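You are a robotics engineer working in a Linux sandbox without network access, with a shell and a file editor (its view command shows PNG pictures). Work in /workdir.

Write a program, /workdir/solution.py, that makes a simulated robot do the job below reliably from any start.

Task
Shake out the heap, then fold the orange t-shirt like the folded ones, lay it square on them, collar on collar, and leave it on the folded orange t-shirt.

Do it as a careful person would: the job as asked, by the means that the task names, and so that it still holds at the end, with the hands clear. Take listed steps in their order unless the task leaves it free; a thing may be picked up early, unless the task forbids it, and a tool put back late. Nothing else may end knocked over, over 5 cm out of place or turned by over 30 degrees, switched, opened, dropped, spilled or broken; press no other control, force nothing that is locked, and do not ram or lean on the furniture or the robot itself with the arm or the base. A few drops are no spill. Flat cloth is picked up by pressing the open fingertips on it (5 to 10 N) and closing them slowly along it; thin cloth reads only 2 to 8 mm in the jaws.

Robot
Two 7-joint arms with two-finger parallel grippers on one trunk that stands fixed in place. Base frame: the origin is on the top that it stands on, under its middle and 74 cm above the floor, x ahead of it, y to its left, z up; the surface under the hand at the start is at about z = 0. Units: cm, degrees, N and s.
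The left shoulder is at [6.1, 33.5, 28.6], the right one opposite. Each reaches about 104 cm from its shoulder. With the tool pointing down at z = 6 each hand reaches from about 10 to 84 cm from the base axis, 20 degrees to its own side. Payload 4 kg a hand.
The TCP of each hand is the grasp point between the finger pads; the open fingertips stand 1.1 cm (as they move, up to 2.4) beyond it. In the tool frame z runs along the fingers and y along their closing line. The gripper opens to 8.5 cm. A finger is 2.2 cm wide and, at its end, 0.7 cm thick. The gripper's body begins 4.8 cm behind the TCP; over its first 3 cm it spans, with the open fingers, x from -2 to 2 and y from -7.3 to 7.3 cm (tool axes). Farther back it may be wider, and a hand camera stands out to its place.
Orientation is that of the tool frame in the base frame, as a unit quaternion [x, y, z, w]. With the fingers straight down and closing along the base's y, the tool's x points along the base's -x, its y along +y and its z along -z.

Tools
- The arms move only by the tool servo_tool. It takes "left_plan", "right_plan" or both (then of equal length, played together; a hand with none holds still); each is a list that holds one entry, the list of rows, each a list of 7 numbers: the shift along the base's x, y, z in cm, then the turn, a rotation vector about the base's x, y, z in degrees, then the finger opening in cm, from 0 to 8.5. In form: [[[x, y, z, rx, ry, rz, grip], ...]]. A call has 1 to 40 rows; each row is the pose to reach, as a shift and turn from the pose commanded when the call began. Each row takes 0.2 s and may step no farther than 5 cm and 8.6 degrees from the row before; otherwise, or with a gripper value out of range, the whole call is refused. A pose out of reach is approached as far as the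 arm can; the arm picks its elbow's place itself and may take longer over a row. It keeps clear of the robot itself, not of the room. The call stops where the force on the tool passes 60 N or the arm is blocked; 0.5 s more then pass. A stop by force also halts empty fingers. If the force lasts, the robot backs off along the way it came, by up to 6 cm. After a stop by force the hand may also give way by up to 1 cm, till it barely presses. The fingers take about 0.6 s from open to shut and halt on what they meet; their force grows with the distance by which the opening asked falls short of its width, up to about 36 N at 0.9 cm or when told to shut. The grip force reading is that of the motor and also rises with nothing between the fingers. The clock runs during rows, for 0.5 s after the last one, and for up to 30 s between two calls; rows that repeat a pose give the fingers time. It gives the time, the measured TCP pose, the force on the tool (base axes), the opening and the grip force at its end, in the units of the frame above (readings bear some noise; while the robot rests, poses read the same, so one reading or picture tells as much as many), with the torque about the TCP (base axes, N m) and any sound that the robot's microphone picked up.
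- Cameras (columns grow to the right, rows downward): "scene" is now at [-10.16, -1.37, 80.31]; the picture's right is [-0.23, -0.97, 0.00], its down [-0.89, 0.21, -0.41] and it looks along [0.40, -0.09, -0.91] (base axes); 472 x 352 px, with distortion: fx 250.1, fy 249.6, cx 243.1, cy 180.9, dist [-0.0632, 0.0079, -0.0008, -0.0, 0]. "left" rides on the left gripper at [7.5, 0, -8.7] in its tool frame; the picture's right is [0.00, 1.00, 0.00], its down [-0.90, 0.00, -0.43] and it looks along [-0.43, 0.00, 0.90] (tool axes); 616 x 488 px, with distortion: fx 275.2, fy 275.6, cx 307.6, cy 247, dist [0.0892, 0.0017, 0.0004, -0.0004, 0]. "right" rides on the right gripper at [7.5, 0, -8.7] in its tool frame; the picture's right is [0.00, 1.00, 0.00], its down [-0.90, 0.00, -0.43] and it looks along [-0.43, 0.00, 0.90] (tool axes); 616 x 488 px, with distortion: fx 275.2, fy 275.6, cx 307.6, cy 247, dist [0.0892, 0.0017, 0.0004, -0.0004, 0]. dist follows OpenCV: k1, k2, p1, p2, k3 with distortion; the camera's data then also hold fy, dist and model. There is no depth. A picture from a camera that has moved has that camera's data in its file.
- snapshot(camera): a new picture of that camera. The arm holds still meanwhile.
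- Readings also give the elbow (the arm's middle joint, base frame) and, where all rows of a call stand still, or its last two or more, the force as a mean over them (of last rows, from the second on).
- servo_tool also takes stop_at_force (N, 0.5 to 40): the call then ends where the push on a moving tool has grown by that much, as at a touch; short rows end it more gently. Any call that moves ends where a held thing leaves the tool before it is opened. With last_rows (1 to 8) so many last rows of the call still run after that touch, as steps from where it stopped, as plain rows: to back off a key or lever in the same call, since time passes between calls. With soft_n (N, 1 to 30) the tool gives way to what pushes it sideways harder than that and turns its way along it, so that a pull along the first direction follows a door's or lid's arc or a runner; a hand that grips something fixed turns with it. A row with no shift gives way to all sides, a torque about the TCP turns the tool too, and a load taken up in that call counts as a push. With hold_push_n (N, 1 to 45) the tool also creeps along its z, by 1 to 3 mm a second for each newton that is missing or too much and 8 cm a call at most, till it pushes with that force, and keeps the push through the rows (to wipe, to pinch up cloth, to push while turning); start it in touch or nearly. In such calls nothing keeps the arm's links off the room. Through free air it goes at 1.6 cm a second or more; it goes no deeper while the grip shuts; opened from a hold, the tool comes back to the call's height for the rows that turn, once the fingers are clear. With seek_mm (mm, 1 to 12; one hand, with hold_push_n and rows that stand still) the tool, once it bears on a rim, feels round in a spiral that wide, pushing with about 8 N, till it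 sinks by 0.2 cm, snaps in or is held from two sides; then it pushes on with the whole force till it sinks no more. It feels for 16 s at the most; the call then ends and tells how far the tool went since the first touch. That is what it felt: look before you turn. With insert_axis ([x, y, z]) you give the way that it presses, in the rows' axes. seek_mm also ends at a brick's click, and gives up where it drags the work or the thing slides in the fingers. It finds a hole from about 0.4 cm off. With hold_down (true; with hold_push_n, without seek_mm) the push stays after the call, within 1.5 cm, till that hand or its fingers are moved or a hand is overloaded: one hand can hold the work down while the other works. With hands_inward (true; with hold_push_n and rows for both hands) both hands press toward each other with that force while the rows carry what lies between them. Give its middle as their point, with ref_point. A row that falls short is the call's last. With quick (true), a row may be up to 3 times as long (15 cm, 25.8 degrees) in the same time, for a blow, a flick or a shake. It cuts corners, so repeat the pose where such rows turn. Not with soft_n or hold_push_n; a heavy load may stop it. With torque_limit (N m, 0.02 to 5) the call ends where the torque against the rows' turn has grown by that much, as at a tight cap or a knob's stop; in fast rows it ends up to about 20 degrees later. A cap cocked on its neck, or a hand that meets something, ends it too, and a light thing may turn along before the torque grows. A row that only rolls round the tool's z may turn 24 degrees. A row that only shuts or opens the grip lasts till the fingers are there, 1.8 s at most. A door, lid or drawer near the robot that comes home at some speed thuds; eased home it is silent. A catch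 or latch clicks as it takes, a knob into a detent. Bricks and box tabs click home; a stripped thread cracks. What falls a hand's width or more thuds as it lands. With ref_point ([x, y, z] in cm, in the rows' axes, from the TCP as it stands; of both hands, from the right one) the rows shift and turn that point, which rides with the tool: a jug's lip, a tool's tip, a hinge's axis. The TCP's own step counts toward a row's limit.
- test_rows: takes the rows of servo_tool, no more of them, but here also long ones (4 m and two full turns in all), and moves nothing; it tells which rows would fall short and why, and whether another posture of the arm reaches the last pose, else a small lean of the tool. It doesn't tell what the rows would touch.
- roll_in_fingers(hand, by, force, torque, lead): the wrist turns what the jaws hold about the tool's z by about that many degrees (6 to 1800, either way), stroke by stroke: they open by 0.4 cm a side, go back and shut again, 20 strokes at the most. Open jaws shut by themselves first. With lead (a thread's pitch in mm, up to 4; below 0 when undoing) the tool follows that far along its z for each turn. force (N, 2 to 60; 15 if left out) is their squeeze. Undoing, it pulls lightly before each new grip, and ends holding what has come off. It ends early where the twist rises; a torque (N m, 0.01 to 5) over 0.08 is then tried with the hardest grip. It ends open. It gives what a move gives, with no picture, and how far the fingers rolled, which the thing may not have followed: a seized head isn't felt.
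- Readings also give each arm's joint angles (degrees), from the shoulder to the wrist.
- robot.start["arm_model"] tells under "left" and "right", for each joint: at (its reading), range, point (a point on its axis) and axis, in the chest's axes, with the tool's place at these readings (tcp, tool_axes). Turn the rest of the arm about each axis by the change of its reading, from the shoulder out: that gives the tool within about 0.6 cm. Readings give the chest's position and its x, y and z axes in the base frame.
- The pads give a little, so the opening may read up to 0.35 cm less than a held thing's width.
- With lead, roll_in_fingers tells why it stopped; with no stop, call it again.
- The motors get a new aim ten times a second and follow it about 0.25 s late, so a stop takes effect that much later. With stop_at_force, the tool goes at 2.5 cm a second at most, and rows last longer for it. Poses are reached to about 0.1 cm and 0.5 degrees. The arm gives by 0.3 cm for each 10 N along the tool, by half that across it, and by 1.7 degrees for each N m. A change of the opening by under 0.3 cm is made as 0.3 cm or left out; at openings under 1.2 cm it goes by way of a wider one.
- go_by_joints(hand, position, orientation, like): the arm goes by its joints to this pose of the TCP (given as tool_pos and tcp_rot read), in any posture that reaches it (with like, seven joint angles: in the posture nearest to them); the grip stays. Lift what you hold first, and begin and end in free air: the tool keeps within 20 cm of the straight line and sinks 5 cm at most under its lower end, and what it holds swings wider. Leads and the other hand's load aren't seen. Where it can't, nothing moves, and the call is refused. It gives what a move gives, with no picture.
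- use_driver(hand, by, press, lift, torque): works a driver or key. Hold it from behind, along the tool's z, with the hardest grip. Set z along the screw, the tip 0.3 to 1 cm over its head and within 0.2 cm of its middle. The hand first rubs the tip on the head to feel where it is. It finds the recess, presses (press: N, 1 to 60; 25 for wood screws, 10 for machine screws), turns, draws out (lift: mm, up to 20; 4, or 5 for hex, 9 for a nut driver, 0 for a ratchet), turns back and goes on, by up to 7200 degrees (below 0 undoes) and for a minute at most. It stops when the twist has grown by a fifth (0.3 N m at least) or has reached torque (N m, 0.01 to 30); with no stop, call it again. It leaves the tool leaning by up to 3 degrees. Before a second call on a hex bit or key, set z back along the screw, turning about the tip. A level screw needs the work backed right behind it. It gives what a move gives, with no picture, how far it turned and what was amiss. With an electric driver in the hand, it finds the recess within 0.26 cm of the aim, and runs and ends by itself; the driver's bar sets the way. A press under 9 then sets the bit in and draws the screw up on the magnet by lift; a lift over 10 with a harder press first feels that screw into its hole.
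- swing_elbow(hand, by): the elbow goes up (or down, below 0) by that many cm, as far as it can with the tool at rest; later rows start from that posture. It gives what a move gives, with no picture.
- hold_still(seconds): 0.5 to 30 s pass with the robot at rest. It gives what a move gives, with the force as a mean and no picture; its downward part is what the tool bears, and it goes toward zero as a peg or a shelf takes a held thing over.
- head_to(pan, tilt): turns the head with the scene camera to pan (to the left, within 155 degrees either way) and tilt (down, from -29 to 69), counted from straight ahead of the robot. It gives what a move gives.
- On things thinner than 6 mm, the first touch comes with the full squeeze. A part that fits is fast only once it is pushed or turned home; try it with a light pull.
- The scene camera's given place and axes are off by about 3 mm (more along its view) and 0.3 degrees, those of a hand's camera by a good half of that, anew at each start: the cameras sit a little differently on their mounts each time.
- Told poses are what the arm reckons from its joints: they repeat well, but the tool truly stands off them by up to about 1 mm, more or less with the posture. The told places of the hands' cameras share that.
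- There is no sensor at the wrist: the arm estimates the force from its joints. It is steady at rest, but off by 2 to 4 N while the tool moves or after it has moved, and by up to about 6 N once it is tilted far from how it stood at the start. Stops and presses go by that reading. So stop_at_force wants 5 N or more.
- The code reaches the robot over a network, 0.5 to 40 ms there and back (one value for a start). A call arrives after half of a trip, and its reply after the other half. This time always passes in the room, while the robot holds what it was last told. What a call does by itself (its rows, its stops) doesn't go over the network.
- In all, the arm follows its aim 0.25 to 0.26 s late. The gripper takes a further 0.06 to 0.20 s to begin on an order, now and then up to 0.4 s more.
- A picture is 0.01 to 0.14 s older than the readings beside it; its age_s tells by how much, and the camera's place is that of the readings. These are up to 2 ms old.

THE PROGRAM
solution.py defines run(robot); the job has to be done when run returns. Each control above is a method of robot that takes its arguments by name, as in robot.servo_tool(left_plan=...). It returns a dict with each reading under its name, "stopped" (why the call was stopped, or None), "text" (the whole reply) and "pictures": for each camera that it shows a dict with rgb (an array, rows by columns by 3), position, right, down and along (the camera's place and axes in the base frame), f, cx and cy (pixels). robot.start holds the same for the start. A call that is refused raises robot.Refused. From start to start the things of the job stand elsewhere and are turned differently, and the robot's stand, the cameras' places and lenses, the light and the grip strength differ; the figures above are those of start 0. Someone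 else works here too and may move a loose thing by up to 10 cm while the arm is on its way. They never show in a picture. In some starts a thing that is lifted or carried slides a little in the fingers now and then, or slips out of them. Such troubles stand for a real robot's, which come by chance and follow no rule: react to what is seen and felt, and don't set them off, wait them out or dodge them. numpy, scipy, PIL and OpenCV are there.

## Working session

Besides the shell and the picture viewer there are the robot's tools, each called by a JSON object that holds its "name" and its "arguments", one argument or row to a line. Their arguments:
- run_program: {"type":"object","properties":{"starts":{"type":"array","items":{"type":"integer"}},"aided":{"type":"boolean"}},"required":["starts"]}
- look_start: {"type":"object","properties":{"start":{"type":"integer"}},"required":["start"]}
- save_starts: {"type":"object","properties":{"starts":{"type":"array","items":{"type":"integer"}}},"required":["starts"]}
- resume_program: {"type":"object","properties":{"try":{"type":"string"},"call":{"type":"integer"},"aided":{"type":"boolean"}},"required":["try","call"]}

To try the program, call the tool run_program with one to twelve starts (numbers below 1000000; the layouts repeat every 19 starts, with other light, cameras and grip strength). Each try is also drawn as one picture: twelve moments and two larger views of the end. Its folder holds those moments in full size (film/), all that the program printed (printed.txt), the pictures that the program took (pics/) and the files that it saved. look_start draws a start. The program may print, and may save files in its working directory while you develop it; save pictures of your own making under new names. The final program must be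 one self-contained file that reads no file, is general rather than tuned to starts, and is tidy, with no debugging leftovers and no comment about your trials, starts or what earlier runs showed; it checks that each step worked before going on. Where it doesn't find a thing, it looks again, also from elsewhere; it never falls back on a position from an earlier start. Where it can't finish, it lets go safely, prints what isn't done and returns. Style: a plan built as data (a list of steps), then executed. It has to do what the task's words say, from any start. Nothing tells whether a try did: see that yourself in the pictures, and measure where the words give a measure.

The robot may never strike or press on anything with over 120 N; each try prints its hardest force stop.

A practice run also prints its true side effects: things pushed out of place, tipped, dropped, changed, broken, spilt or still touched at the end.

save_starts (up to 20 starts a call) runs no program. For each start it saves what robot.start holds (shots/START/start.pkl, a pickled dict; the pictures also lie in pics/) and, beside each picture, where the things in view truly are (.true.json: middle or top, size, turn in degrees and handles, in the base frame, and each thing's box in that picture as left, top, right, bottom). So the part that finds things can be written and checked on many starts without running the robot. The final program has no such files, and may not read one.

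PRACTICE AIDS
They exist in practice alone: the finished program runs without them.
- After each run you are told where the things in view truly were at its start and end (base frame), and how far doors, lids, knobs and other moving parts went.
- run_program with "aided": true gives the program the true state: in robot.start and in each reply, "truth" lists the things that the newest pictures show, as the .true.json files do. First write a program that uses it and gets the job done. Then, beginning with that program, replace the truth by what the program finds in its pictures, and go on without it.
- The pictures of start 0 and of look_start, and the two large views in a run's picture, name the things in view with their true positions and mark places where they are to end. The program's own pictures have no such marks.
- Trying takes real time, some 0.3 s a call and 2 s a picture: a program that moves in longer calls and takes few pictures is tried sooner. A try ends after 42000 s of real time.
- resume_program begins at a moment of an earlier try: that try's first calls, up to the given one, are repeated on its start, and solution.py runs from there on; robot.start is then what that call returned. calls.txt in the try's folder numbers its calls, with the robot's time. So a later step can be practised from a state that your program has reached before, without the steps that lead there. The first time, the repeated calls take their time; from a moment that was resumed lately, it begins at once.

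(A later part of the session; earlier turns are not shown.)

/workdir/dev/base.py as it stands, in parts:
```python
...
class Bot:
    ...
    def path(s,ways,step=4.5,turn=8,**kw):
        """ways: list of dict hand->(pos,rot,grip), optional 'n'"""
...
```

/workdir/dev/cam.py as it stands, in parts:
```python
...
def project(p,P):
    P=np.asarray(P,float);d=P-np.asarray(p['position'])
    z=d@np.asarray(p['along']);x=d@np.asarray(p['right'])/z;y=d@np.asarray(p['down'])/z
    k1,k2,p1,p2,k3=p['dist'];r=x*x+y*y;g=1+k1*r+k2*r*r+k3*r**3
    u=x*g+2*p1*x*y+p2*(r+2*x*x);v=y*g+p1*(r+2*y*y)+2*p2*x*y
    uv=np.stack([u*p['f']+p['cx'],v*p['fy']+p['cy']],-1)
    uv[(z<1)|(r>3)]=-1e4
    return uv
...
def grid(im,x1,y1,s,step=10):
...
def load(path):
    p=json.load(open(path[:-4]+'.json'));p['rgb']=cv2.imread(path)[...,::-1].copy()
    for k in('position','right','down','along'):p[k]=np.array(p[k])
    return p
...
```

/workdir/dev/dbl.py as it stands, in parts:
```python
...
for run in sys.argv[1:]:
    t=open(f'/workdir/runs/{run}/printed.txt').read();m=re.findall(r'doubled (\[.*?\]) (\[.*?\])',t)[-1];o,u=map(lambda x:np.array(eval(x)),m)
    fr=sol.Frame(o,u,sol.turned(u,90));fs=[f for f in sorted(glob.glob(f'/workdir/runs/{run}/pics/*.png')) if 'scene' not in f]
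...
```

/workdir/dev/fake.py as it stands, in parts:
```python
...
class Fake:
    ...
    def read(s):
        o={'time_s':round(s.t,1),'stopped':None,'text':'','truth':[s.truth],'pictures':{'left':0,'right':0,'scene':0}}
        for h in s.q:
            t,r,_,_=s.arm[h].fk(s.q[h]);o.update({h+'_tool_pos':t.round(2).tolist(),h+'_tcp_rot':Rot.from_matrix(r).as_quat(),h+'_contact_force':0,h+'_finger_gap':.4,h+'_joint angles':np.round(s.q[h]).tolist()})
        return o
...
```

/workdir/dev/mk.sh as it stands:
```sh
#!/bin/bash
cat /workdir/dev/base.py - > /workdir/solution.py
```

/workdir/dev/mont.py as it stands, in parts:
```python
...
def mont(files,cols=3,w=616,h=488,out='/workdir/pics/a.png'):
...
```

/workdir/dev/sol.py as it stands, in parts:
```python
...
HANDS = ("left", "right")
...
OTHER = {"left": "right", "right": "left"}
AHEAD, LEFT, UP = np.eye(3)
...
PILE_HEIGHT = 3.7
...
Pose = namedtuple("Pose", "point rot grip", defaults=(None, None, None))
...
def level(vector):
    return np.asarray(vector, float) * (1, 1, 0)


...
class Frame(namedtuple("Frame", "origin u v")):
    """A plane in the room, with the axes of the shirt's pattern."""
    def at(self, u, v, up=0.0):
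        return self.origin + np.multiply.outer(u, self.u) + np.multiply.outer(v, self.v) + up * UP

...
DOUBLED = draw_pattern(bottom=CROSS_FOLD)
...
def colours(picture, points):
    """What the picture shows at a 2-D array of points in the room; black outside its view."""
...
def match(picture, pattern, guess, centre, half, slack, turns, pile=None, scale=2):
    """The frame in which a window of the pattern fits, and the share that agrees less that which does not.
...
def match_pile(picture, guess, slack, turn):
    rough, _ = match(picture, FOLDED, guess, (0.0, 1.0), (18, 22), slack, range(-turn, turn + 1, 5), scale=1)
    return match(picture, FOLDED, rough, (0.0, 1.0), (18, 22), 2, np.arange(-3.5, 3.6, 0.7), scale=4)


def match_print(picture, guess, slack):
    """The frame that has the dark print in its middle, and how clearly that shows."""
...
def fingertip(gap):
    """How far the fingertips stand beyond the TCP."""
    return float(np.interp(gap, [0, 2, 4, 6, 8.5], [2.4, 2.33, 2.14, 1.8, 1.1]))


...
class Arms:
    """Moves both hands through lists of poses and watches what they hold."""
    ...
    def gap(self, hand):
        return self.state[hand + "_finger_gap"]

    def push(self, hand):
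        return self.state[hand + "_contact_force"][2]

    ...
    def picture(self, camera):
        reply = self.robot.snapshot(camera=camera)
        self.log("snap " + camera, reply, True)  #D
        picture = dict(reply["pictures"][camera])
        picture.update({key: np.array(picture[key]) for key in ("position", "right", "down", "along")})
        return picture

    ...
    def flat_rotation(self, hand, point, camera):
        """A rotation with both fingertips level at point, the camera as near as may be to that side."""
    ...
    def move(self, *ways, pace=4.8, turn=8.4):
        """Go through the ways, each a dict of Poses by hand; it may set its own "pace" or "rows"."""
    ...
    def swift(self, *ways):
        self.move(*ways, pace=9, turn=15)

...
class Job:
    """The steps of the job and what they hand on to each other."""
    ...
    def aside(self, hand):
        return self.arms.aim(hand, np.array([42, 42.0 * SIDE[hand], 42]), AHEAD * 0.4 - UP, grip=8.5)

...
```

{"name": "run_program", "arguments": {
  "starts": [24,29,33,45]
}}

```text
start 24: the program ran to its end; ended at 160 s after 73 calls; force stops 0; side effects: none; picture: runs/024_start24/film.png
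truly, at the start (base frame, cm): pile top [38.2, -39.4, 3.5], turned 96.0 degrees; orange work t-shirt middle [33.2, 20.6, 4.4], its own corners (two of the hem, then the upper outer ends) [[31.2, 29.8, 0.4], [35.3, 19.8, 0.2], [19.4, 26.9, 1.2], [38.3, 28.2, 0.1]], the middle of its top edge [31.5, 9.2, 0.4], 12% lying open; folded orange t-shirt middle [38.6, -39.5, 2.9], turned 97.0 degrees; folded orange t-shirt middle [38.3, -40.6, 0.9], turned 95.0 degrees
truly, at the end (base frame, cm): pile top [38.2, -39.4, 3.5], turned 96.0 degrees; orange work t-shirt middle [40.8, -39.5, 5.3], its own corners (two of the hem, then the upper outer ends) [[30.7, -38.1, 4.4], [28.3, -38.7, 4.2], [37.3, -46.4, 5.0], [34.2, -33.5, 4.0]], the middle of its top edge [21.5, -41.3, 4.1], 28% lying open
0 s, jaws at 8.53 and 8.53 cm: free the hands
14 s, jaws at 8.53 and 8.53 cm: find the pile
16 s, jaws at 8.53 and 8.53 cm: take the shirt by its edge
24 s, jaws at 0.55 and 8.53 cm: take it by both sleeves
73 s, jaws at 0.40 and 0.28 cm: shake it out
76 s, jaws at 0.40 and 0.28 cm: lay it open
81 s, jaws at 0.40 and 0.28 cm: take it by its middle
102 s, jaws at 0.80 and 0.40 cm: lay it down doubled
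110 s, jaws at 0.35 and 0.35 cm: take it along one side
141 s, jaws at 0.65 and 0.80 cm: fold it onto the pile
155 s, jaws at 4.08 and 3.95 cm: check it
the shirt lies folded on the pile

start 29: the program ran to its end; ended at 167 s after 76 calls; force stops 0; side effects: none; picture: runs/024_start29/film.png
truly, at the start (base frame, cm): pile top [40.4, 4.4, 3.5], turned 97.0 degrees; orange work t-shirt middle [24.9, 62.2, 4.4], its own corners (two of the hem, then the upper outer ends) [[20.5, 70.4, 0.4], [27.1, 61.9, 0.2], [10.0, 64.5, 1.2], [27.8, 70.8, 0.1]], the middle of its top edge [26.4, 50.7, 0.4], 12% lying open; folded orange t-shirt middle [40.8, 4.4, 2.9], turned 98.0 degrees; folded orange t-shirt middle [40.5, 3.1, 0.9], turned 96.0 degrees
truly, at the end (base frame, cm): pile top [40.4, 4.4, 3.5], turned 97.0 degrees; orange work t-shirt middle [42.0, 4.7, 5.2], its own corners (two of the hem, then the upper outer ends) [[28.3, 2.6, 4.1], [27.8, 6.7, 5.0], [36.3, -2.5, 4.8], [37.3, 12.0, 4.0]], the middle of its top edge [24.6, 2.0, 4.1], 26% lying open
0 s, jaws at 8.51 and 8.51 cm: free the hands
15 s, jaws at 8.51 and 8.51 cm: find the pile
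19 s, jaws at 8.51 and 8.51 cm: take the shirt by its edge
27 s, jaws at 4.59 and 8.51 cm: could not take the shirt by its edge: stopped in row 9 (left hand): the held thing left the tool; the commanded pose is now the measured one
27 s, jaws at 4.59 and 8.51 cm: free the hands
28 s, jaws at 4.52 and 8.51 cm: could not free the hands: stopped in row 1 (left hand): the held thing left the tool; the commanded pose is now the measured one
28 s, jaws at 4.52 and 8.51 cm: free the hands
36 s, jaws at 8.48 and 8.51 cm: find the pile
36 s, jaws at 8.48 and 8.51 cm: take the shirt by its edge
44 s, jaws at 0.43 and 8.51 cm: take it by both sleeves
84 s, jaws at 0.40 and 0.26 cm: shake it out
88 s, jaws at 0.40 and 0.26 cm: lay it open
94 s, jaws at 0.36 and 0.23 cm: take it by its middle
108 s, jaws at 0.43 and 0.49 cm: lay it down doubled
117 s, jaws at 0.40 and 0.43 cm: take it along one side
148 s, jaws at 0.53 and 0.73 cm: fold it onto the pile
161 s, jaws at 3.99 and 3.99 cm: check it
the shirt lies folded on the pile

start 33: the program ran to its end; ended at 360 s after 160 calls; force stops 0; side effects: none; picture: runs/024_start33/film.png
truly, at the start (base frame, cm): pile top [46.3, -34.3, 3.5], turned 97.0 degrees; orange work t-shirt middle [28.1, 29.9, 4.4], its own corners (two of the hem, then the upper outer ends) [[26.7, 39.2, 0.4], [30.1, 28.9, 0.2], [14.8, 37.1, 1.2], [33.7, 37.1, 0.1]], the middle of its top edge [25.6, 18.6, 0.4], 12% lying open; folded orange t-shirt middle [46.7, -34.4, 2.9], turned 99.0 degrees; folded orange t-shirt middle [46.4, -35.7, 0.9], turned 96.0 degrees
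truly, at the end (base frame, cm): pile top [46.3, -34.4, 3.5], turned 97.0 degrees; orange work t-shirt middle [47.5, -34.7, 5.3], its own corners (two of the hem, then the upper outer ends) [[33.3, -38.1, 4.1], [35.1, -31.7, 4.1], [44.7, -41.7, 5.0], [40.9, -30.3, 4.0]], the middle of its top edge [30.3, -37.2, 4.1], 26% lying open
0 s, jaws at 8.53 and 8.53 cm: free the hands
15 s, jaws at 8.53 and 8.53 cm: find the pile
17 s, jaws at 8.53 and 8.53 cm: take the shirt by its edge
30 s, jaws at 0.56 and 8.53 cm: take it by both sleeves
66 s, jaws at 0.28 and 0.28 cm: shake it out
70 s, jaws at 0.28 and 0.28 cm: lay it open
74 s, jaws at 0.28 and 0.28 cm: take it by its middle
96 s, jaws at 0.40 and 0.64 cm: lay it down doubled
104 s, jaws at 0.40 and 0.36 cm: take it along one side
149 s, jaws at 0.40 and 0.84 cm: fold it onto the pile
154 s, jaws at 0.40 and 0.48 cm: could not fold it onto the pile: the lower half of the shirt is not in the fingers
154 s, jaws at 0.40 and 0.48 cm: free the hands
166 s, jaws at 0.40 and 8.48 cm: find the pile
166 s, jaws at 0.40 and 8.48 cm: take the shirt by its edge
166 s, jaws at 0.40 and 8.48 cm: take it by both sleeves
262 s, jaws at 0.24 and 0.28 cm: shake it out
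267 s, jaws at 0.24 and 0.28 cm: lay it open
272 s, jaws at 0.24 and 0.28 cm: take it by its middle
293 s, jaws at 0.44 and 0.64 cm: lay it down doubled
301 s, jaws at 0.40 and 0.36 cm: take it along one side
340 s, jaws at 0.72 and 0.48 cm: fold it onto the pile
354 s, jaws at 4.00 and 4.04 cm: check it
the shirt lies folded on the pile

start 45: the program ran to its end; ended at 478 s after 198 calls; force stops 0; side effects: none; picture: runs/024_start45/film.png
truly, at the start (base frame, cm): pile top [43.4, 5.9, 3.5], turned 100.0 degrees; orange work t-shirt middle [27.8, 69.6, 4.4], its own corners (two of the hem, then the upper outer ends) [[25.8, 78.8, 0.4], [29.9, 68.8, 0.2], [14.0, 75.9, 1.2], [32.8, 77.2, 0.1]], the middle of its top edge [26.2, 58.2, 0.4], 12% lying open; folded orange t-shirt middle [43.8, 5.8, 2.9], turned 101.0 degrees; folded orange t-shirt middle [43.6, 4.7, 0.9], turned 99.0 degrees
truly, at the end (base frame, cm): pile top [43.4, 5.8, 3.5], turned 100.0 degrees; orange work t-shirt middle [44.7, 6.1, 5.2], its own corners (two of the hem, then the upper outer ends) [[30.6, -1.5, 4.1], [30.4, 4.8, 4.1], [40.9, -1.3, 4.8], [39.3, 12.6, 4.0]], the middle of its top edge [27.7, 2.9, 4.1], 26% lying open
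0 s, jaws at 8.51 and 8.51 cm: free the hands
15 s, jaws at 8.51 and 8.51 cm: find the pile
19 s, jaws at 8.51 and 8.51 cm: take the shirt by its edge
28 s, jaws at 0.35 and 8.51 cm: take it by both sleeves
67 s, jaws at 0.35 and 0.38 cm: shake it out
71 s, jaws at 0.35 and 0.38 cm: lay it open
77 s, jaws at 0.32 and 0.38 cm: take it by its middle
95 s, jaws at 0.32 and 0.38 cm: lay it down doubled
104 s, jaws at 0.19 and 0.35 cm: take it along one side
154 s, jaws at 0.38 and 0.80 cm: fold it onto the pile
159 s, jaws at 0.35 and 0.38 cm: could not fold it onto the pile: the lower half of the shirt is not in the fingers
159 s, jaws at 0.35 and 0.38 cm: free the hands
169 s, jaws at 0.35 and 8.51 cm: find the pile
169 s, jaws at 0.35 and 8.51 cm: take the shirt by its edge
169 s, jaws at 0.35 and 8.51 cm: take it by both sleeves
229 s, jaws at 0.29 and 0.32 cm: shake it out
234 s, jaws at 0.29 and 0.32 cm: lay it open
239 s, jaws at 0.29 and 0.32 cm: take it by its middle
258 s, jaws at 0.58 and 0.64 cm: lay it down doubled
266 s, jaws at 0.35 and 0.35 cm: take it along one side
315 s, jaws at 0.80 and 0.38 cm: fold it onto the pile
319 s, jaws at 0.45 and 0.35 cm: could not fold it onto the pile: the lower half of the shirt is not in the fingers
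319 s, jaws at 0.45 and 0.35 cm: free the hands
329 s, jaws at 0.45 and 8.51 cm: find the pile
329 s, jaws at 0.45 and 8.51 cm: take the shirt by its edge
329 s, jaws at 0.45 and 8.51 cm: take it by both sleeves
392 s, jaws at 0.35 and 0.35 cm: shake it out
396 s, jaws at 0.35 and 0.35 cm: lay it open
403 s, jaws at 0.35 and 0.35 cm: take it by its middle
423 s, jaws at 0.48 and 0.67 cm: lay it down doubled
432 s, jaws at 0.45 and 0.35 cm: take it along one side
460 s, jaws at 0.64 and 0.67 cm: fold it onto the pile
474 s, jaws at 4.03 and 4.03 cm: check it
the shirt lies folded on the pile
```

```bash
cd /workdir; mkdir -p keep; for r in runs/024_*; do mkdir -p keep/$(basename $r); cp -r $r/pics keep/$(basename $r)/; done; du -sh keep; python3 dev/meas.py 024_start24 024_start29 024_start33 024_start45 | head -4
```

```text
61M	keep
024_start24 along -18.9..17.6 across -13.8..14.2 | far [17.1 16.4 17.6] left [13.8 14.2 13.9] right [-13.7 -13.7 -13.6]
024_start29 along -18.1..17.9 across -13.8..14.3 | far [17.7 17.6 17.9] left [14.2 13.4 13.2] right [-13.6 -13.6 -13.8]
024_start33 along -18.6..17.1 across -14.2..13.7 | far [16.9 17.  16.7] left [13.6 13.7 13.1] right [-13.8 -14.1 -13.8]
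024_start45 along -18.0..18.0 across -13.7..14.1 | far [17.6 17.2 18. ] left [14.  13.8 13.4] right [-13.6 -13.7 -13.7]
```

View /workdir/pics/a.png

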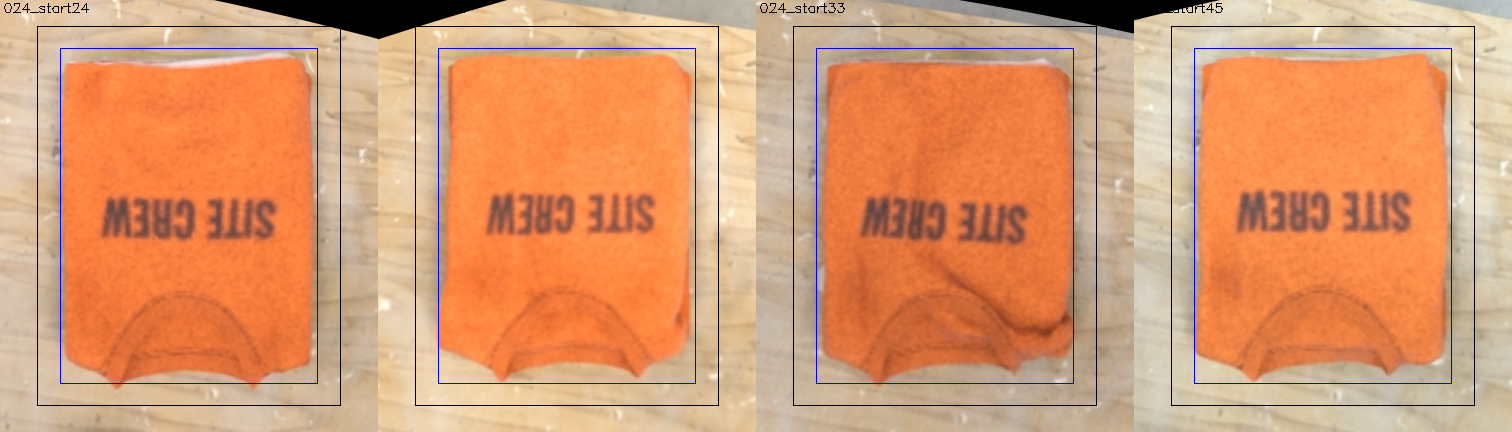

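```bash
cd /workdir; cat dev/mont.py | head -30; ls runs/024_start33/pics/*.png | xargs -n1 basename | tr '\n' ' '; echo; ls runs/024_start33/film; tail -48 runs/024_start33/calls.txt | tr '\n' ';'
```

```text
import sys,cv2,numpy as np
def mont(files,cols=3,w=616,h=488,out='/workdir/pics/a.png'):
    ims=[]
    for f in files:
        im=cv2.imread(f) if isinstance(f,str) else f
        k=min(w/im.shape[1],h/im.shape[0]);im=cv2.resize(im,None,fx=k,fy=k,interpolation=cv2.INTER_CUBIC if k>1 else cv2.INTER_AREA)
        c=np.zeros((h,w,3),np.uint8);c[:min(h,im.shape[0]),:min(w,im.shape[1])]=im[:h,:w]
        if isinstance(f,str):cv2.putText(c,'/'.join(f.split('/')[-3::2]),(3,14),0,.45,(0,255,0),1)
        ims.append(c)
    while len(ims)%cols:ims.append(ims[0]*0)
    cv2.imwrite(out,np.vstack([np.hstack(ims[i:i+cols]) for i in range(0,len(ims),cols)]))
if __name__=='__main__':
    cols=int(sys.argv[1]);w=int(sys.argv[2]);mont(sys.argv[3:],cols,w,int(w*488/616))
000_left.png 000_right.png 000_scene.png 006_scene.png 008_right.png 010_left.png 011_right.png 012_scene.png 014_left.png 016_left.png 024_right.png 025_scene.png 027_right.png 028_scene.png 032_scene.png 036_right.png 041_scene.png 043_scene.png 045_scene.png 053_left.png 054_right.png 066_right.png 067_left.png 089_right.png 090_scene.png 093_right.png 094_scene.png 096_right.png 097_scene.png 101_scene.png 105_left.png 106_scene.png 108_left.png 110_left.png 111_scene.png 114_scene.png 117_right.png 123_scene.png 125_scene.png 127_scene.png 129_scene.png 133_right.png 134_scene.png 136_right.png 138_right.png 139_scene.png 142_scene.png 145_right.png 150_scene.png 152_scene.png 159_left.png 160_right.png 169_right.png 170_left.png 188_right.png 
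00_0s.png
01_30s.png
02_47s.png
03_66s.png
04_112s.png
05_149s.png
06_186s.png
07_205s.png
08_236s.png
09_281s.png
10_318s.png
11_360s.png
113 236.4 s servo_tool;114 236.4 s snapshot;115 238.3 s servo_tool;116 238.3 s snapshot;117 238.3 s snapshot;118 243.3 s servo_tool;119 246.6 s servo_tool;120 246.6 s snapshot;121 251.3 s servo_tool;122 254.5 s servo_tool;123 254.5 s snapshot;124 256.2 s servo_tool;125 257.7 s servo_tool;126 261.3 s servo_tool;127 261.3 s snapshot;128 262.4 s servo_tool;129 262.4 s snapshot;130 267.0 s servo_tool;131 271.5 s servo_tool;132 274.9 s servo_tool;133 280.9 s go_by_joints;134 285.1 s go_by_joints;135 285.1 s snapshot;136 285.1 s snapshot;137 286.9 s servo_tool;138 292.8 s servo_tool;139 300.8 s servo_tool;140 304.2 s servo_tool;141 309.1 s go_by_joints;142 317.6 s go_by_joints;143 317.6 s snapshot;144 317.7 s snapshot;145 321.6 s servo_tool;146 322.9 s servo_tool;147 323.6 s servo_tool;148 326.4 s servo_tool;149 328.6 s servo_tool;150 329.3 s servo_tool;151 331.2 s servo_tool;152 334.0 s servo_tool;153 339.9 s servo_tool;154 344.6 s servo_tool;155 346.6 s hold_still;156 350.5 s servo_tool;157 354.1 s servo_tool;158 357.2 s servo_tool;159 359.9 s go_by_joints;160 359.9 s snapshot;
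```

View /workdir/runs/024_start33/film.png

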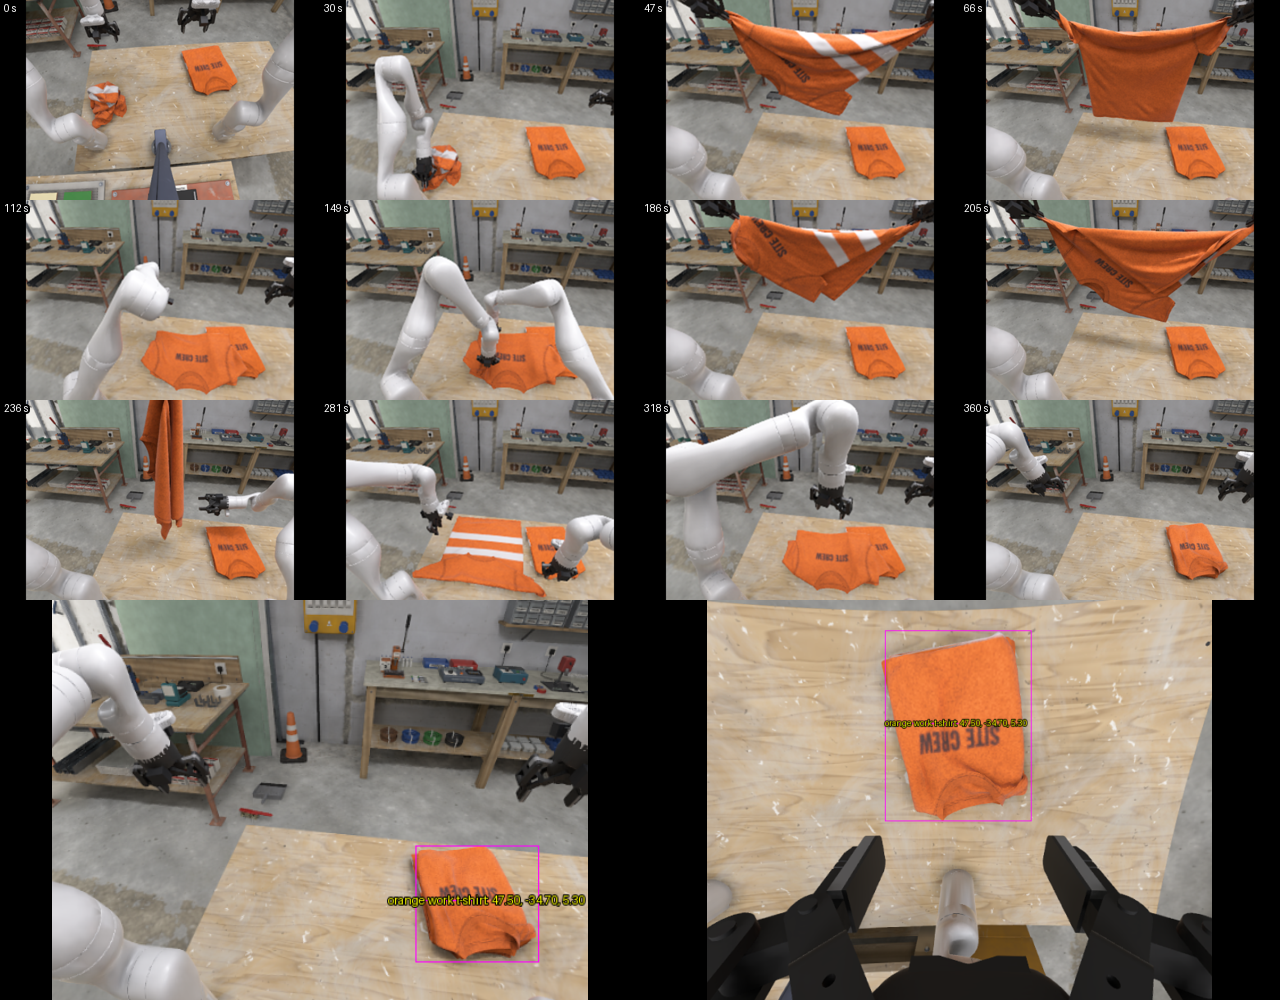

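```bash
cd /workdir; cat dev/cam.py | head -30; cat > dev/dbl2.py <<'E'
"""python3 dev/dbl2.py RUN... : the doubled shirt before each side pinch, seen from above"""
import sys,glob,re,json;sys.path.insert(0,'/workdir/dev')
import cam,sol,mont,numpy as np,cv2
from sol import *
S=7
def shots(run):
    calls=[l.split() for l in open(f'/workdir/runs/{run}/calls.txt')]
    snaps=[i for i,c in enumerate(calls) if c[3]=='snapshot']
    fs=[f for f in sorted(glob.glob(f'/workdir/keep/{run}/pics/*.png')) if '/000_' not in f]
    assert len(fs)==len(snaps),(len(fs),len(snaps))
    return [(float(calls[i][1]),f) for i,f in zip(snaps,fs)]
def steps(run):
    return [(float(m[0]),m[1],m[2],m[3]) for m in re.findall(r'^(\d+) s, jaws at (\S+) and (\S+) cm: (.*)',open(f'/workdir/runs/{run}/printed.txt').read(),re.M)]
if __name__=='__main__':
  ims=[]
  for run in sys.argv[1:]:
    sh=shots(run);st=steps(run)
    for k,(t,a,b,name) in enumerate(st):
        if name!='take it along one side':continue
        fs=[f for tt,f in sh if t<tt<st[k+1][0]+.6 and 'scene' not in f]
        p=cam.load(fs[1]);c=p['position']
        g=Frame(np.array([c[0],c[1],1.]),LEFT,-AHEAD)
        best=max((match_print(p,g._replace(origin=g.origin+[dx,dy,0]),7) for dx in(-6,0,6) for dy in(-6,0,6)),key=lambda x:x[1])[0]
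        fr=Frame(best.origin*[1,1,0]+[0,0,.6],LEFT,-AHEAD)
        us=np.arange(42,-42,-1/S);vs=np.arange(-24,26,1/S)
        im=colours(p,fr.grid(us,vs)).astype(np.uint8)[...,::-1].copy()
        for v in(7,-13.8):cv2.circle(im,(int((42-13.75)*S),int((v+24)*S)),4,(0,255,0),1)
        cv2.putText(im,f'{run} {t:.0f}s {st[k+1][1]} {st[k+1][2]} -> {st[k+2][1]} {st[k+2][2]} at {fr.origin[:2].round()}',(3,14),0,.5,(255,0,0),1);ims.append(im)
  mont.mont(ims,3,84*S,50*S)
E
python3 dev/dbl2.py 024_start24 024_start29 024_start33 024_start45
```

```text
import numpy as np,cv2,json
def project(p,P):
    P=np.asarray(P,float);d=P-np.asarray(p['position'])
    z=d@np.asarray(p['along']);x=d@np.asarray(p['right'])/z;y=d@np.asarray(p['down'])/z
    k1,k2,p1,p2,k3=p['dist'];r=x*x+y*y;g=1+k1*r+k2*r*r+k3*r**3
    u=x*g+2*p1*x*y+p2*(r+2*x*x);v=y*g+p1*(r+2*y*y)+2*p2*x*y
    uv=np.stack([u*p['f']+p['cx'],v*p['fy']+p['cy']],-1)
    uv[(z<1)|(r>3)]=-1e4
    return uv
def top(p,x0=-30,x1=80,y0=-90,y1=120,s=4,z=0):
    X,Y=np.meshgrid(np.arange(x1,x0,-1/s),np.arange(y1,y0,-1/s),indexing='ij')
    uv=project(p,np.stack([X,Y,X*0+z],-1)).astype(np.float32)
    return cv2.remap(p['rgb'],uv[...,0],uv[...,1],cv2.INTER_CUBIC)
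def grid(im,x1,y1,s,step=10):
    im=im.copy()
    H,W=im.shape[:2]
    for x in range(-200,200,step):
        r=int((x1-x)*s)
        if 0<=r<H:
            im[r,::4]=(0,0,255);cv2.putText(im,str(x),(0,r),0,.35,(0,255,255),1)
    for y in range(-200,200,step):
        c=int((y1-y)*s)
        if 0<=c<W:
            im[::4,c]=(0,0,255);cv2.putText(im,str(y),(c,10),0,.35,(0,255,255),1)
    return im
def load(path):
    p=json.load(open(path[:-4]+'.json'));p['rgb']=cv2.imread(path)[...,::-1].copy()
    for k in('position','right','down','along'):p[k]=np.array(p[k])
    return p
def save(n,im):cv2.imwrite(n,im[...,::-1])
```

View /workdir/pics/a.png

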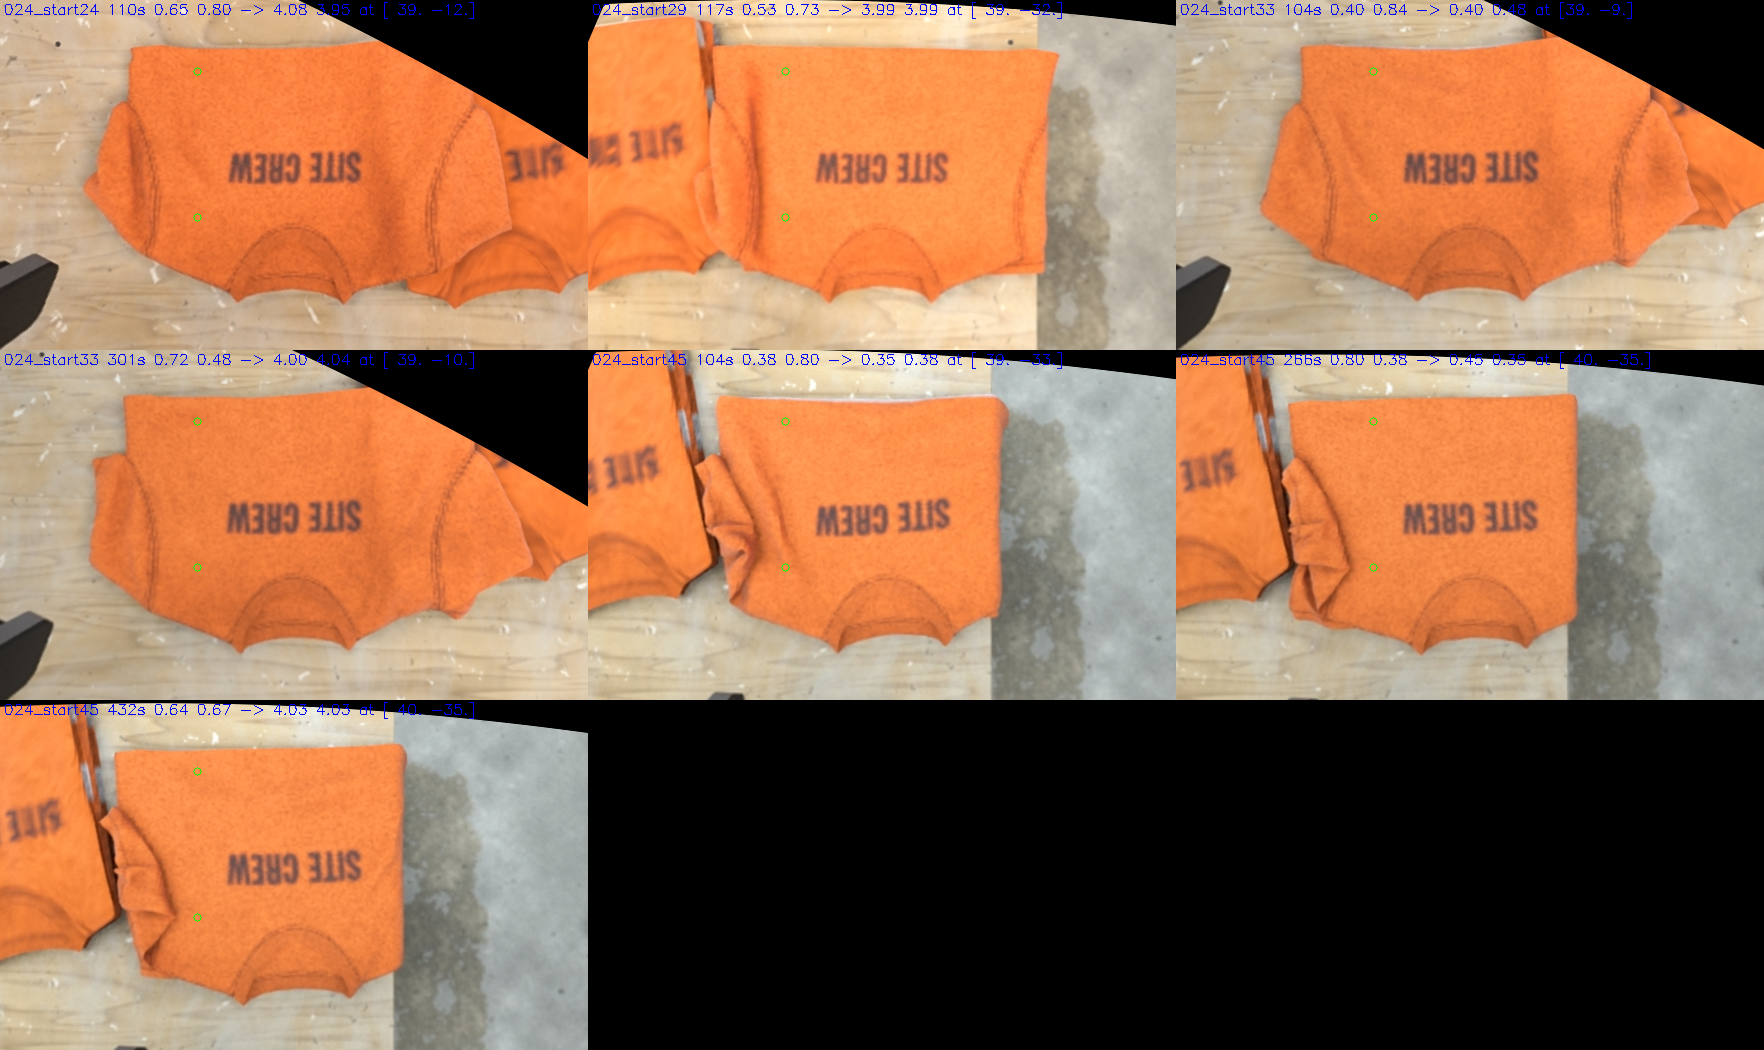

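```bash
cd /workdir; cat dev/res.sh; diff <(cat runs/019_start25/solution.py) runs/020_start25/solution.py | head -90; cut -c1-150 runs/020_start25/printed.txt | grep -v "^   \|rows" | head -40; sed -n 50,68p runs/024_start33/calls.txt | tr '\n' ';'; echo;  sed -n 50,70p runs/024_start45/calls.txt | tr '\n' ';'
```

```text
#!/bin/bash
# res.sh RUN... : solution.py that resumes any of the RUNs just after the middle pinch
python3 - "$@" <<'P'
import sys,re
piles={}
for run in sys.argv[1:]:
    t=open(f'/workdir/runs/{run}/printed.txt').read()
    o,yaw=re.findall(r'pile (\[.*?\]) (\S+)',t)[1]
    l=re.findall(r'   l (\[.*?\])',t[:t.rindex('== lay it down doubled')])[-1]
    piles[tuple(eval(l))]=(eval(o),float(yaw))
s=open('/workdir/dev/sol.py').read()
s=s[:s.index('def run(robot)')]+f'''
def run(robot):
    job = Job(robot); a = job.arms; piles = {piles}
    o, yaw = piles[min(piles, key=lambda p: np.linalg.norm(a.pose["left"].point - p))]
    u = turned(LEFT, yaw); job.pile = Frame(np.array(o), u, turned(u, 90))
    job.hold = {{h: np.array([22.0 * SIDE[h], CROSS_FOLD + 0.7]) for h in HANDS}}
    job.cameras = {{h: LEFT * np.sign(a.pose[h].rot.apply(AHEAD)[1]) for h in HANDS}}
    a.pose = {{h: a.pose[h]._replace(grip=0) for h in HANDS}}; a.holding = set(HANDS)
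    print("pile", o, yaw, job.cameras)
    try:
        for step in (Job.lay_doubled, Job.take_side, Job.lay_on_pile, Job.check):
            print("==", step.__name__); step(job)
    except Setback as e: print("SETBACK", e)
'''
open('/workdir/solution.py','w').write(s);print(piles)
P
998a999,1020
> def trial(a, spots, opening, force, gaps, rise, hold=False):
>     rots = {h: a.flat_rotation(h, *spots[h]) for h in spots}
>     sunk = {h: -0.05 for h in spots}
>     def touch(gap, up=0.0, **extra):
>         return {**extra, **{h: Pose(spots[h][0] - rot.apply([0, 0, fingertip(gap)]) + UP * (up - sunk[h] + abs(rot.apply(AHEAD)[2])), rot, gap) for h, rot in rots.items()}}
>     a.swift(touch(opening, 2.5))
>     free = {h: a.push(h) for h in spots}
>     a.swift(touch(opening, pace=1.05))
>     for _ in range(3):
>         push = {h: a.push(h) - free[h] for h in spots}
>         if hold or all(abs(f - force) < 2.5 for f in push.values()): break
>         for h, f in push.items(): sunk[h] += np.clip((force - f) * 0.03, -1, 0.25)
>         a.move(touch(opening))
>     push = {h: a.push(h) - free[h] for h in spots}
>     if hold:
>         a.state = a.robot.servo_tool(hold_push_n=force, **{h + "_plan": [[[0, 0, 0, 0, 0, 0, g] for g in gaps]] for h in spots})
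>         a.log("hold", a.state); a.pose = {h: a.measured(h, 0) for h in spots}
>     else:
>         a.move(*[touch(g, rise * (g == 0)) for g in gaps])
>     print("RESULT", opening, force, len(gaps), rise, hold, "push", np.round(list(push.values()), 1), "after", np.round([a.push(h) - free[h] for h in spots], 1), "gaps", [a.state[h + "_finger_gap"] for h in spots], flush=True)
>     a.move(*[touch(g) for g in (1.5, 3, opening)], touch(opening, 2.5))
> 
1000,1010c1022,1030
<     job = Job(robot); a = job.arms; piles = {(37.2, 41.9, 2.6): ([48.8, -23.17, 3.7], 4.3), (36.8, 38.2, 2.7): ([45.7, -28.06, 3.7], -12.8)}
<     o, yaw = piles[min(piles, key=lambda p: np.linalg.norm(a.pose["left"].point - p))]
<     u = turned(LEFT, yaw); job.pile = Frame(np.array(o), u, turned(u, 90))
<     job.hold = {h: np.array([22.0 * SIDE[h], CROSS_FOLD + 0.7]) for h in HANDS}
<     job.cameras = {h: LEFT * np.sign(a.pose[h].rot.apply(AHEAD)[1]) for h in HANDS}
<     a.pose = {h: a.pose[h]._replace(grip=0) for h in HANDS}; a.holding = set(HANDS)
<     print("pile", o, yaw, job.cameras)
<     try:
<         for step in (Job.lay_doubled, Job.take_side, Job.lay_on_pile, Job.check):
<             print("==", step.__name__); step(job)
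<     except Setback as e: print("SETBACK", e)
---
>     job = Job(robot); a = job.arms
>     a.pose = {h: a.pose[h]._replace(grip=4.5) for h in HANDS}
>     u = unit([-0.02, 1, 0]); frame = Frame(np.array([39.73, 1.48, 0.6]), u, turned(u, 90))
>     slow = [4, 3.5, 3, 2.5, 2, 1.6, 1.25, 0]
>     for at, args in ((13.75, (4.5, 8, slow, 0)), (8.3, (4.5, 8, [3, 1.5, 0], 0.1)), (2.8, (4.5, 15, slow, 0)),
>                      (19, (4.5, 15, [3, 1.5, 0], 0)), (-3.5, (6.5, 8, [6, 5.5, 5, 4.5] + slow, 0)), (11, (4.5, 8, slow, 0, True))):
>         spots = {h: (level(frame.at(at, v)) + 0.1 * UP, -frame.v) for h, v in (("left", 7.0), ("right", -13.8))}
>         trial(a, spots, *args)
>     a.swift({h: job.aside(h) for h in HANDS}); a.picture("scene")
RESULT 4.5 8 8 0 False push [8.7 5.8] after [5.7 5.9] gaps [0.45, 0.72]
RESULT 4.5 8 3 0.1 False push [9.  6.4] after [2.1 4.2] gaps [0.32, 0.67]
RESULT 4.5 15 8 0 False push [15.1 13.3] after [10.5 11.1] gaps [0.8, 0.64]
RESULT 4.5 15 3 0 False push [14.  11.5] after [11.7 17.7] gaps [0.72, 0.61]
RESULT 6.5 8 12 0 False push [8.9 8.5] after [9.5 5.8] gaps [0.8, 0.48]
[2396s sim 178.8] hold  
RESULT 4.5 8 8 0 True push [12.7  3.8] after [9.3 8.7] gaps [0.67, 0.13]
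[2483s sim ] snap scene  T [[28.6, -18.6, 0.6], [35.6, 20.5, 0.2], [47.1, 14.9, 0.1], [35.9, -27.3, 6.9]] [25.5, 3.4, 0.3] 0.36
50 121.5 s go_by_joints;51 121.5 s snapshot;52 121.6 s snapshot;53 124.8 s servo_tool;54 126.8 s servo_tool;55 127.5 s servo_tool;56 130.2 s servo_tool;57 132.9 s servo_tool;58 134.2 s servo_tool;59 140.1 s servo_tool;60 142.9 s servo_tool;61 148.9 s servo_tool;62 153.5 s servo_tool;63 156.6 s servo_tool;64 159.2 s go_by_joints;65 160.7 s servo_tool;66 165.5 s go_by_joints;67 168.1 s servo_tool;68 170.2 s hold_still;
50 122.0 s snapshot;51 122.1 s snapshot;52 125.2 s servo_tool;53 126.5 s servo_tool;54 128.3 s servo_tool;55 129.0 s servo_tool;56 135.0 s servo_tool;57 137.8 s servo_tool;58 138.5 s servo_tool;59 139.2 s servo_tool;60 145.2 s servo_tool;61 148.1 s servo_tool;62 154.0 s servo_tool;63 158.6 s servo_tool;64 160.9 s servo_tool;65 164.7 s go_by_joints;66 165.4 s servo_tool;67 168.6 s go_by_joints;68 172.1 s servo_tool;69 174.2 s hold_still;70 174.2 s snapshot;
```

```bash
cd /workdir; cat > dev/frames.py <<'E'
"""pile and doubled-shirt frames of a kept run, as the program would find them"""
import sys;sys.path.insert(0,'/workdir/dev')
from dbl2 import *
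def frames(run,nth=0):
    sh=shots(run);st=steps(run)
    pile,_=match_pile(cam.load(sh[0][1]),Frame(np.array([42,0,PILE_HEIGHT]),LEFT,-AHEAD),55,30)
    pile,_=match_pile(cam.load(sh[1][1]),pile,13,15)
    k=[k for k,s in enumerate(st) if s[3]=='take it along one side'][nth]
    fs=[f for tt,f in sh if st[k][0]<tt<st[k+1][0]+.6 and 'scene' not in f]
    p=cam.load(fs[1]);c=p['position'];g=Frame(np.array([c[0],c[1],1.]),LEFT,-AHEAD)
    pr=max((match_print(p,g._replace(origin=g.origin+[dx,dy,0]),7) for dx in(-6,0,6) for dy in(-6,0,6)),key=lambda x:x[1])[0]
    fr,sc=match(p,DOUBLED,Frame(level(pr.origin)+.6*UP,LEFT,-AHEAD),(0.,1.),(18,22),(0,3),np.arange(-7,7.1,.7),pile,4)
    return pile,fr
def code(fr):return f"Frame(np.array({fr.origin.round(2).tolist()}), np.array({fr.u.round(4).tolist()}), np.array({fr.v.round(4).tolist()}))"
if __name__=='__main__':
    for f in frames(sys.argv[1],int(sys.argv[2])):print(code(f))
E
cat > dev/exp.sh <<'E'
#!/bin/bash
# exp.sh RUN NTH < body : solution.py = debug program + body, with PILE and SHIRT of that run's NTH doubled lay
python3 - "$1" "$2" "$(cat)" <<'P'
import sys;sys.path.insert(0,'/workdir/dev')
from frames import *
pile,fr=frames(sys.argv[1],int(sys.argv[2]))
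s=open('/workdir/dev/sol.py').read()
s=s[:s.index('def run(robot)')]+f"PILE={code(pile)}\nSHIRT={code(fr)}\n"+sys.argv[3]+"\n"
open('/workdir/solution.py','w').write(s);print(code(pile),code(fr))
P
python3 -m py_compile /workdir/solution.py
E
chmod +x dev/exp.sh; cp solution.py dev/old/final_023.py
cat > dev/trial.py <<'E'
Arms.log = lambda *a, **k: None
def trial(a, spots, opening, force, step, lift=0, trace=False):
    rots = {h: a.flat_rotation(h, *spots[h]) for h in spots}
    sunk = {h: 0.03 * (force - 6) for h in spots}
    def touch(gap, up=0.0, **extra):
        return {**extra, **{h: Pose(spots[h][0] - rot.apply([0, 0, fingertip(gap)]) + UP * (up - sunk[h] + abs(rot.apply(AHEAD)[2])), rot, gap) for h, rot in rots.items()}}
    a.swift(touch(opening, 2.5))
    free = {h: a.push(h) for h in spots}
    F = lambda: [round(a.push(h) - free[h], 1) for h in HANDS]
    G = lambda: [a.gap(h) for h in HANDS]
    a.swift(touch(opening, pace=1.05))
    for _ in range(4):
        lacking = {h: force + free[h] - a.push(h) for h in spots}
        amiss = [h for h in spots if abs(lacking[h]) > 2.5]
        if not amiss: break
        for h in amiss: sunk[h] += np.clip(lacking[h] * 0.03, -1, 0.3)
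        a.move(touch(opening))
    f0, t0 = F(), a.state["time_s"]
    gaps = [*np.arange(opening - step, 1.2, -step), 0]
    if trace:
        for g in gaps:
            a.move(touch(g)); print("    ", round(g, 1), F(), G(), a.state["time_s"])
    else:
        a.move(*[touch(g) for g in gaps])
    out = f"open {opening} force {force} step {step} lean {[round(float(np.degrees(np.arccos(-r.apply(UP)[2])))) for r in rots.values()]} push {f0} after {F()} {a.state['time_s'] - t0:.1f}s GAPS {G()}"
    if lift:
        a.move(touch(0, lift)); out += f" lifted {G()}"
        a.move(touch(0, 1), touch(0, pace=1))
    print(out, f"[{time.time() - a.t0:.0f}s]", flush=True)
    a.move(*[touch(g, 0.25) for g in (opening / 2, opening)], touch(opening, 2.5))
def series(robot, near, trials):
    job = Job(robot); a = job.arms
    a.pose = {h: a.pose[h]._replace(grip=4.5) for h in HANDS}
    for u, dv, *args in trials:
        spots = {h: (level(SHIRT.at(u, v + dv)) + 0.1 * UP, -SHIRT.v) for h, v in ((near, 7.0), (OTHER[near], -13.8))}
        print("u", u, "dv", dv, end=" ")
        try: trial(a, spots, *args)
        except Setback as e: print("SETBACK", e)
    a.swift({h: job.aside(h) for h in HANDS}); a.picture("scene")
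E
(cat dev/trial.py; cat <<'E'
def run(robot):
    series(robot, "left", [(13.75, 0, 6.5, 14, 1.0, 0, True), (6.5, 0, 4.5, 14, 1.5, 0, True), (0, 0, 6.5, 14, 1.7), (-6.5, 0, 4.5, 14, 0.5),
                           (19.5, 0, 6.5, 10, 1.7), (10, 2, 6.5, 20, 1.7), (3, 2, 4.5, 20, 1.5), (-4, 2, 8, 14, 1.3)])
E
) | dev/exp.sh 024_start33 0
```

```text
Frame(np.array([47.08, -34.54, 3.7]), np.array([-0.1478, 0.989, 0.0]), np.array([-0.989, -0.1478, 0.0])) Frame(np.array([38.89, -9.16, 0.6]), np.array([-0.0244, 0.9997, 0.0]), np.array([-0.9997, -0.0244, 0.0]))
```

{"name": "resume_program", "arguments": {
  "try": "024_start33",
  "call": 53
}}

```text
start 33: the program ran to its end; ended at 231 s after 111 calls; force stops 0; side effects: none; picture: runs/025_start33/film.png
truly, at the start (base frame, cm): pile top [46.3, -34.3, 3.5], turned 97.0 degrees; orange work t-shirt middle [28.1, 29.9, 4.4], its own corners (two of the hem, then the upper outer ends) [[26.7, 39.2, 0.4], [30.1, 28.9, 0.2], [14.8, 37.1, 1.2], [33.7, 37.1, 0.1]], the middle of its top edge [25.6, 18.6, 0.4], 12% lying open; folded orange t-shirt middle [46.7, -34.4, 2.9], turned 99.0 degrees; folded orange t-shirt middle [46.4, -35.7, 0.9], turned 96.0 degrees
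truly, at the end (base frame, cm): pile top [46.2, -34.7, 3.5], turned 96.0 degrees; orange work t-shirt middle [41.2, -11.5, 1.9], its own corners (two of the hem, then the upper outer ends) [[26.8, -30.3, 3.4], [32.6, 9.6, 0.2], [42.2, 10.4, 0.5], [34.7, -30.8, 4.3]], the middle of its top edge [23.0, -8.4, 1.6], 34% lying open; folded orange t-shirt middle [46.5, -34.7, 2.9], turned 97.0 degrees; folded orange t-shirt middle [46.4, -35.7, 0.9], turned 96.0 degrees
u 13.75 dv 0      5.5 [14.7, 13.1] [5.36, 5.36] 129.7
     4.5 [14.2, 11.6] [4.48, 4.44] 131.0
     3.5 [15.2, 11.0] [3.56, 3.52] 132.2
     2.5 [13.0, 10.9] [2.44, 2.32] 133.4
     1.5 [13.2, 11.4] [1.56, 1.44] 134.6
     0 [12.8, 11.6] [0.76, 0.8] 140.1
open 6.5 force 14 step 1.0 lean [0, 0] push [15.1, 12.1] after [12.8, 11.6] 11.6s GAPS [0.76, 0.8] [246s]
u 6.5 dv 0      3.0 [15.1, 11.1] [2.88, 3.04] 149.2
     1.5 [13.0, 10.7] [1.4, 1.24] 150.5
     0 [12.8, 8.3] [0.72, 0.68] 156.0
open 4.5 force 14 step 1.5 lean [0, 0] push [13.9, 12.0] after [12.8, 8.3] 8.1s GAPS [0.72, 0.68] [532s]
u 0 dv 0 open 6.5 force 14 step 1.7 lean [0, 0] push [13.8, 11.8] after [11.6, 11.5] 2.8s GAPS [0.64, 0.72] [648s]
u -6.5 dv 0 open 4.5 force 14 step 0.5 lean [0, 0] push [12.5, 12.8] after [9.5, 10.5] 7.0s GAPS [0.76, 0.72] [882s]
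u 19.5 dv 0 open 6.5 force 10 step 1.7 lean [0, 0] push [9.7, 8.3] after [8.4, 6.6] 6.5s GAPS [0.76, 0.76] [1079s]
u 10 dv 2 open 6.5 force 20 step 1.7 lean [0, 0] push [19.6, 18.3] after [17.8, 16.6] 2.9s GAPS [1.0, 1.04] [1278s]
u 3 dv 2 open 4.5 force 20 step 1.5 lean [0, 0] push [18.0, 18.5] after [14.8, 19.8] 5.9s GAPS [0.84, 0.76] [1516s]
u -4 dv 2 open 8 force 14 step 1.3 lean [0, 0] push [13.1, 11.5] after [14.1, 10.9] 2.6s GAPS [0.84, 1.16] [1652s]
```

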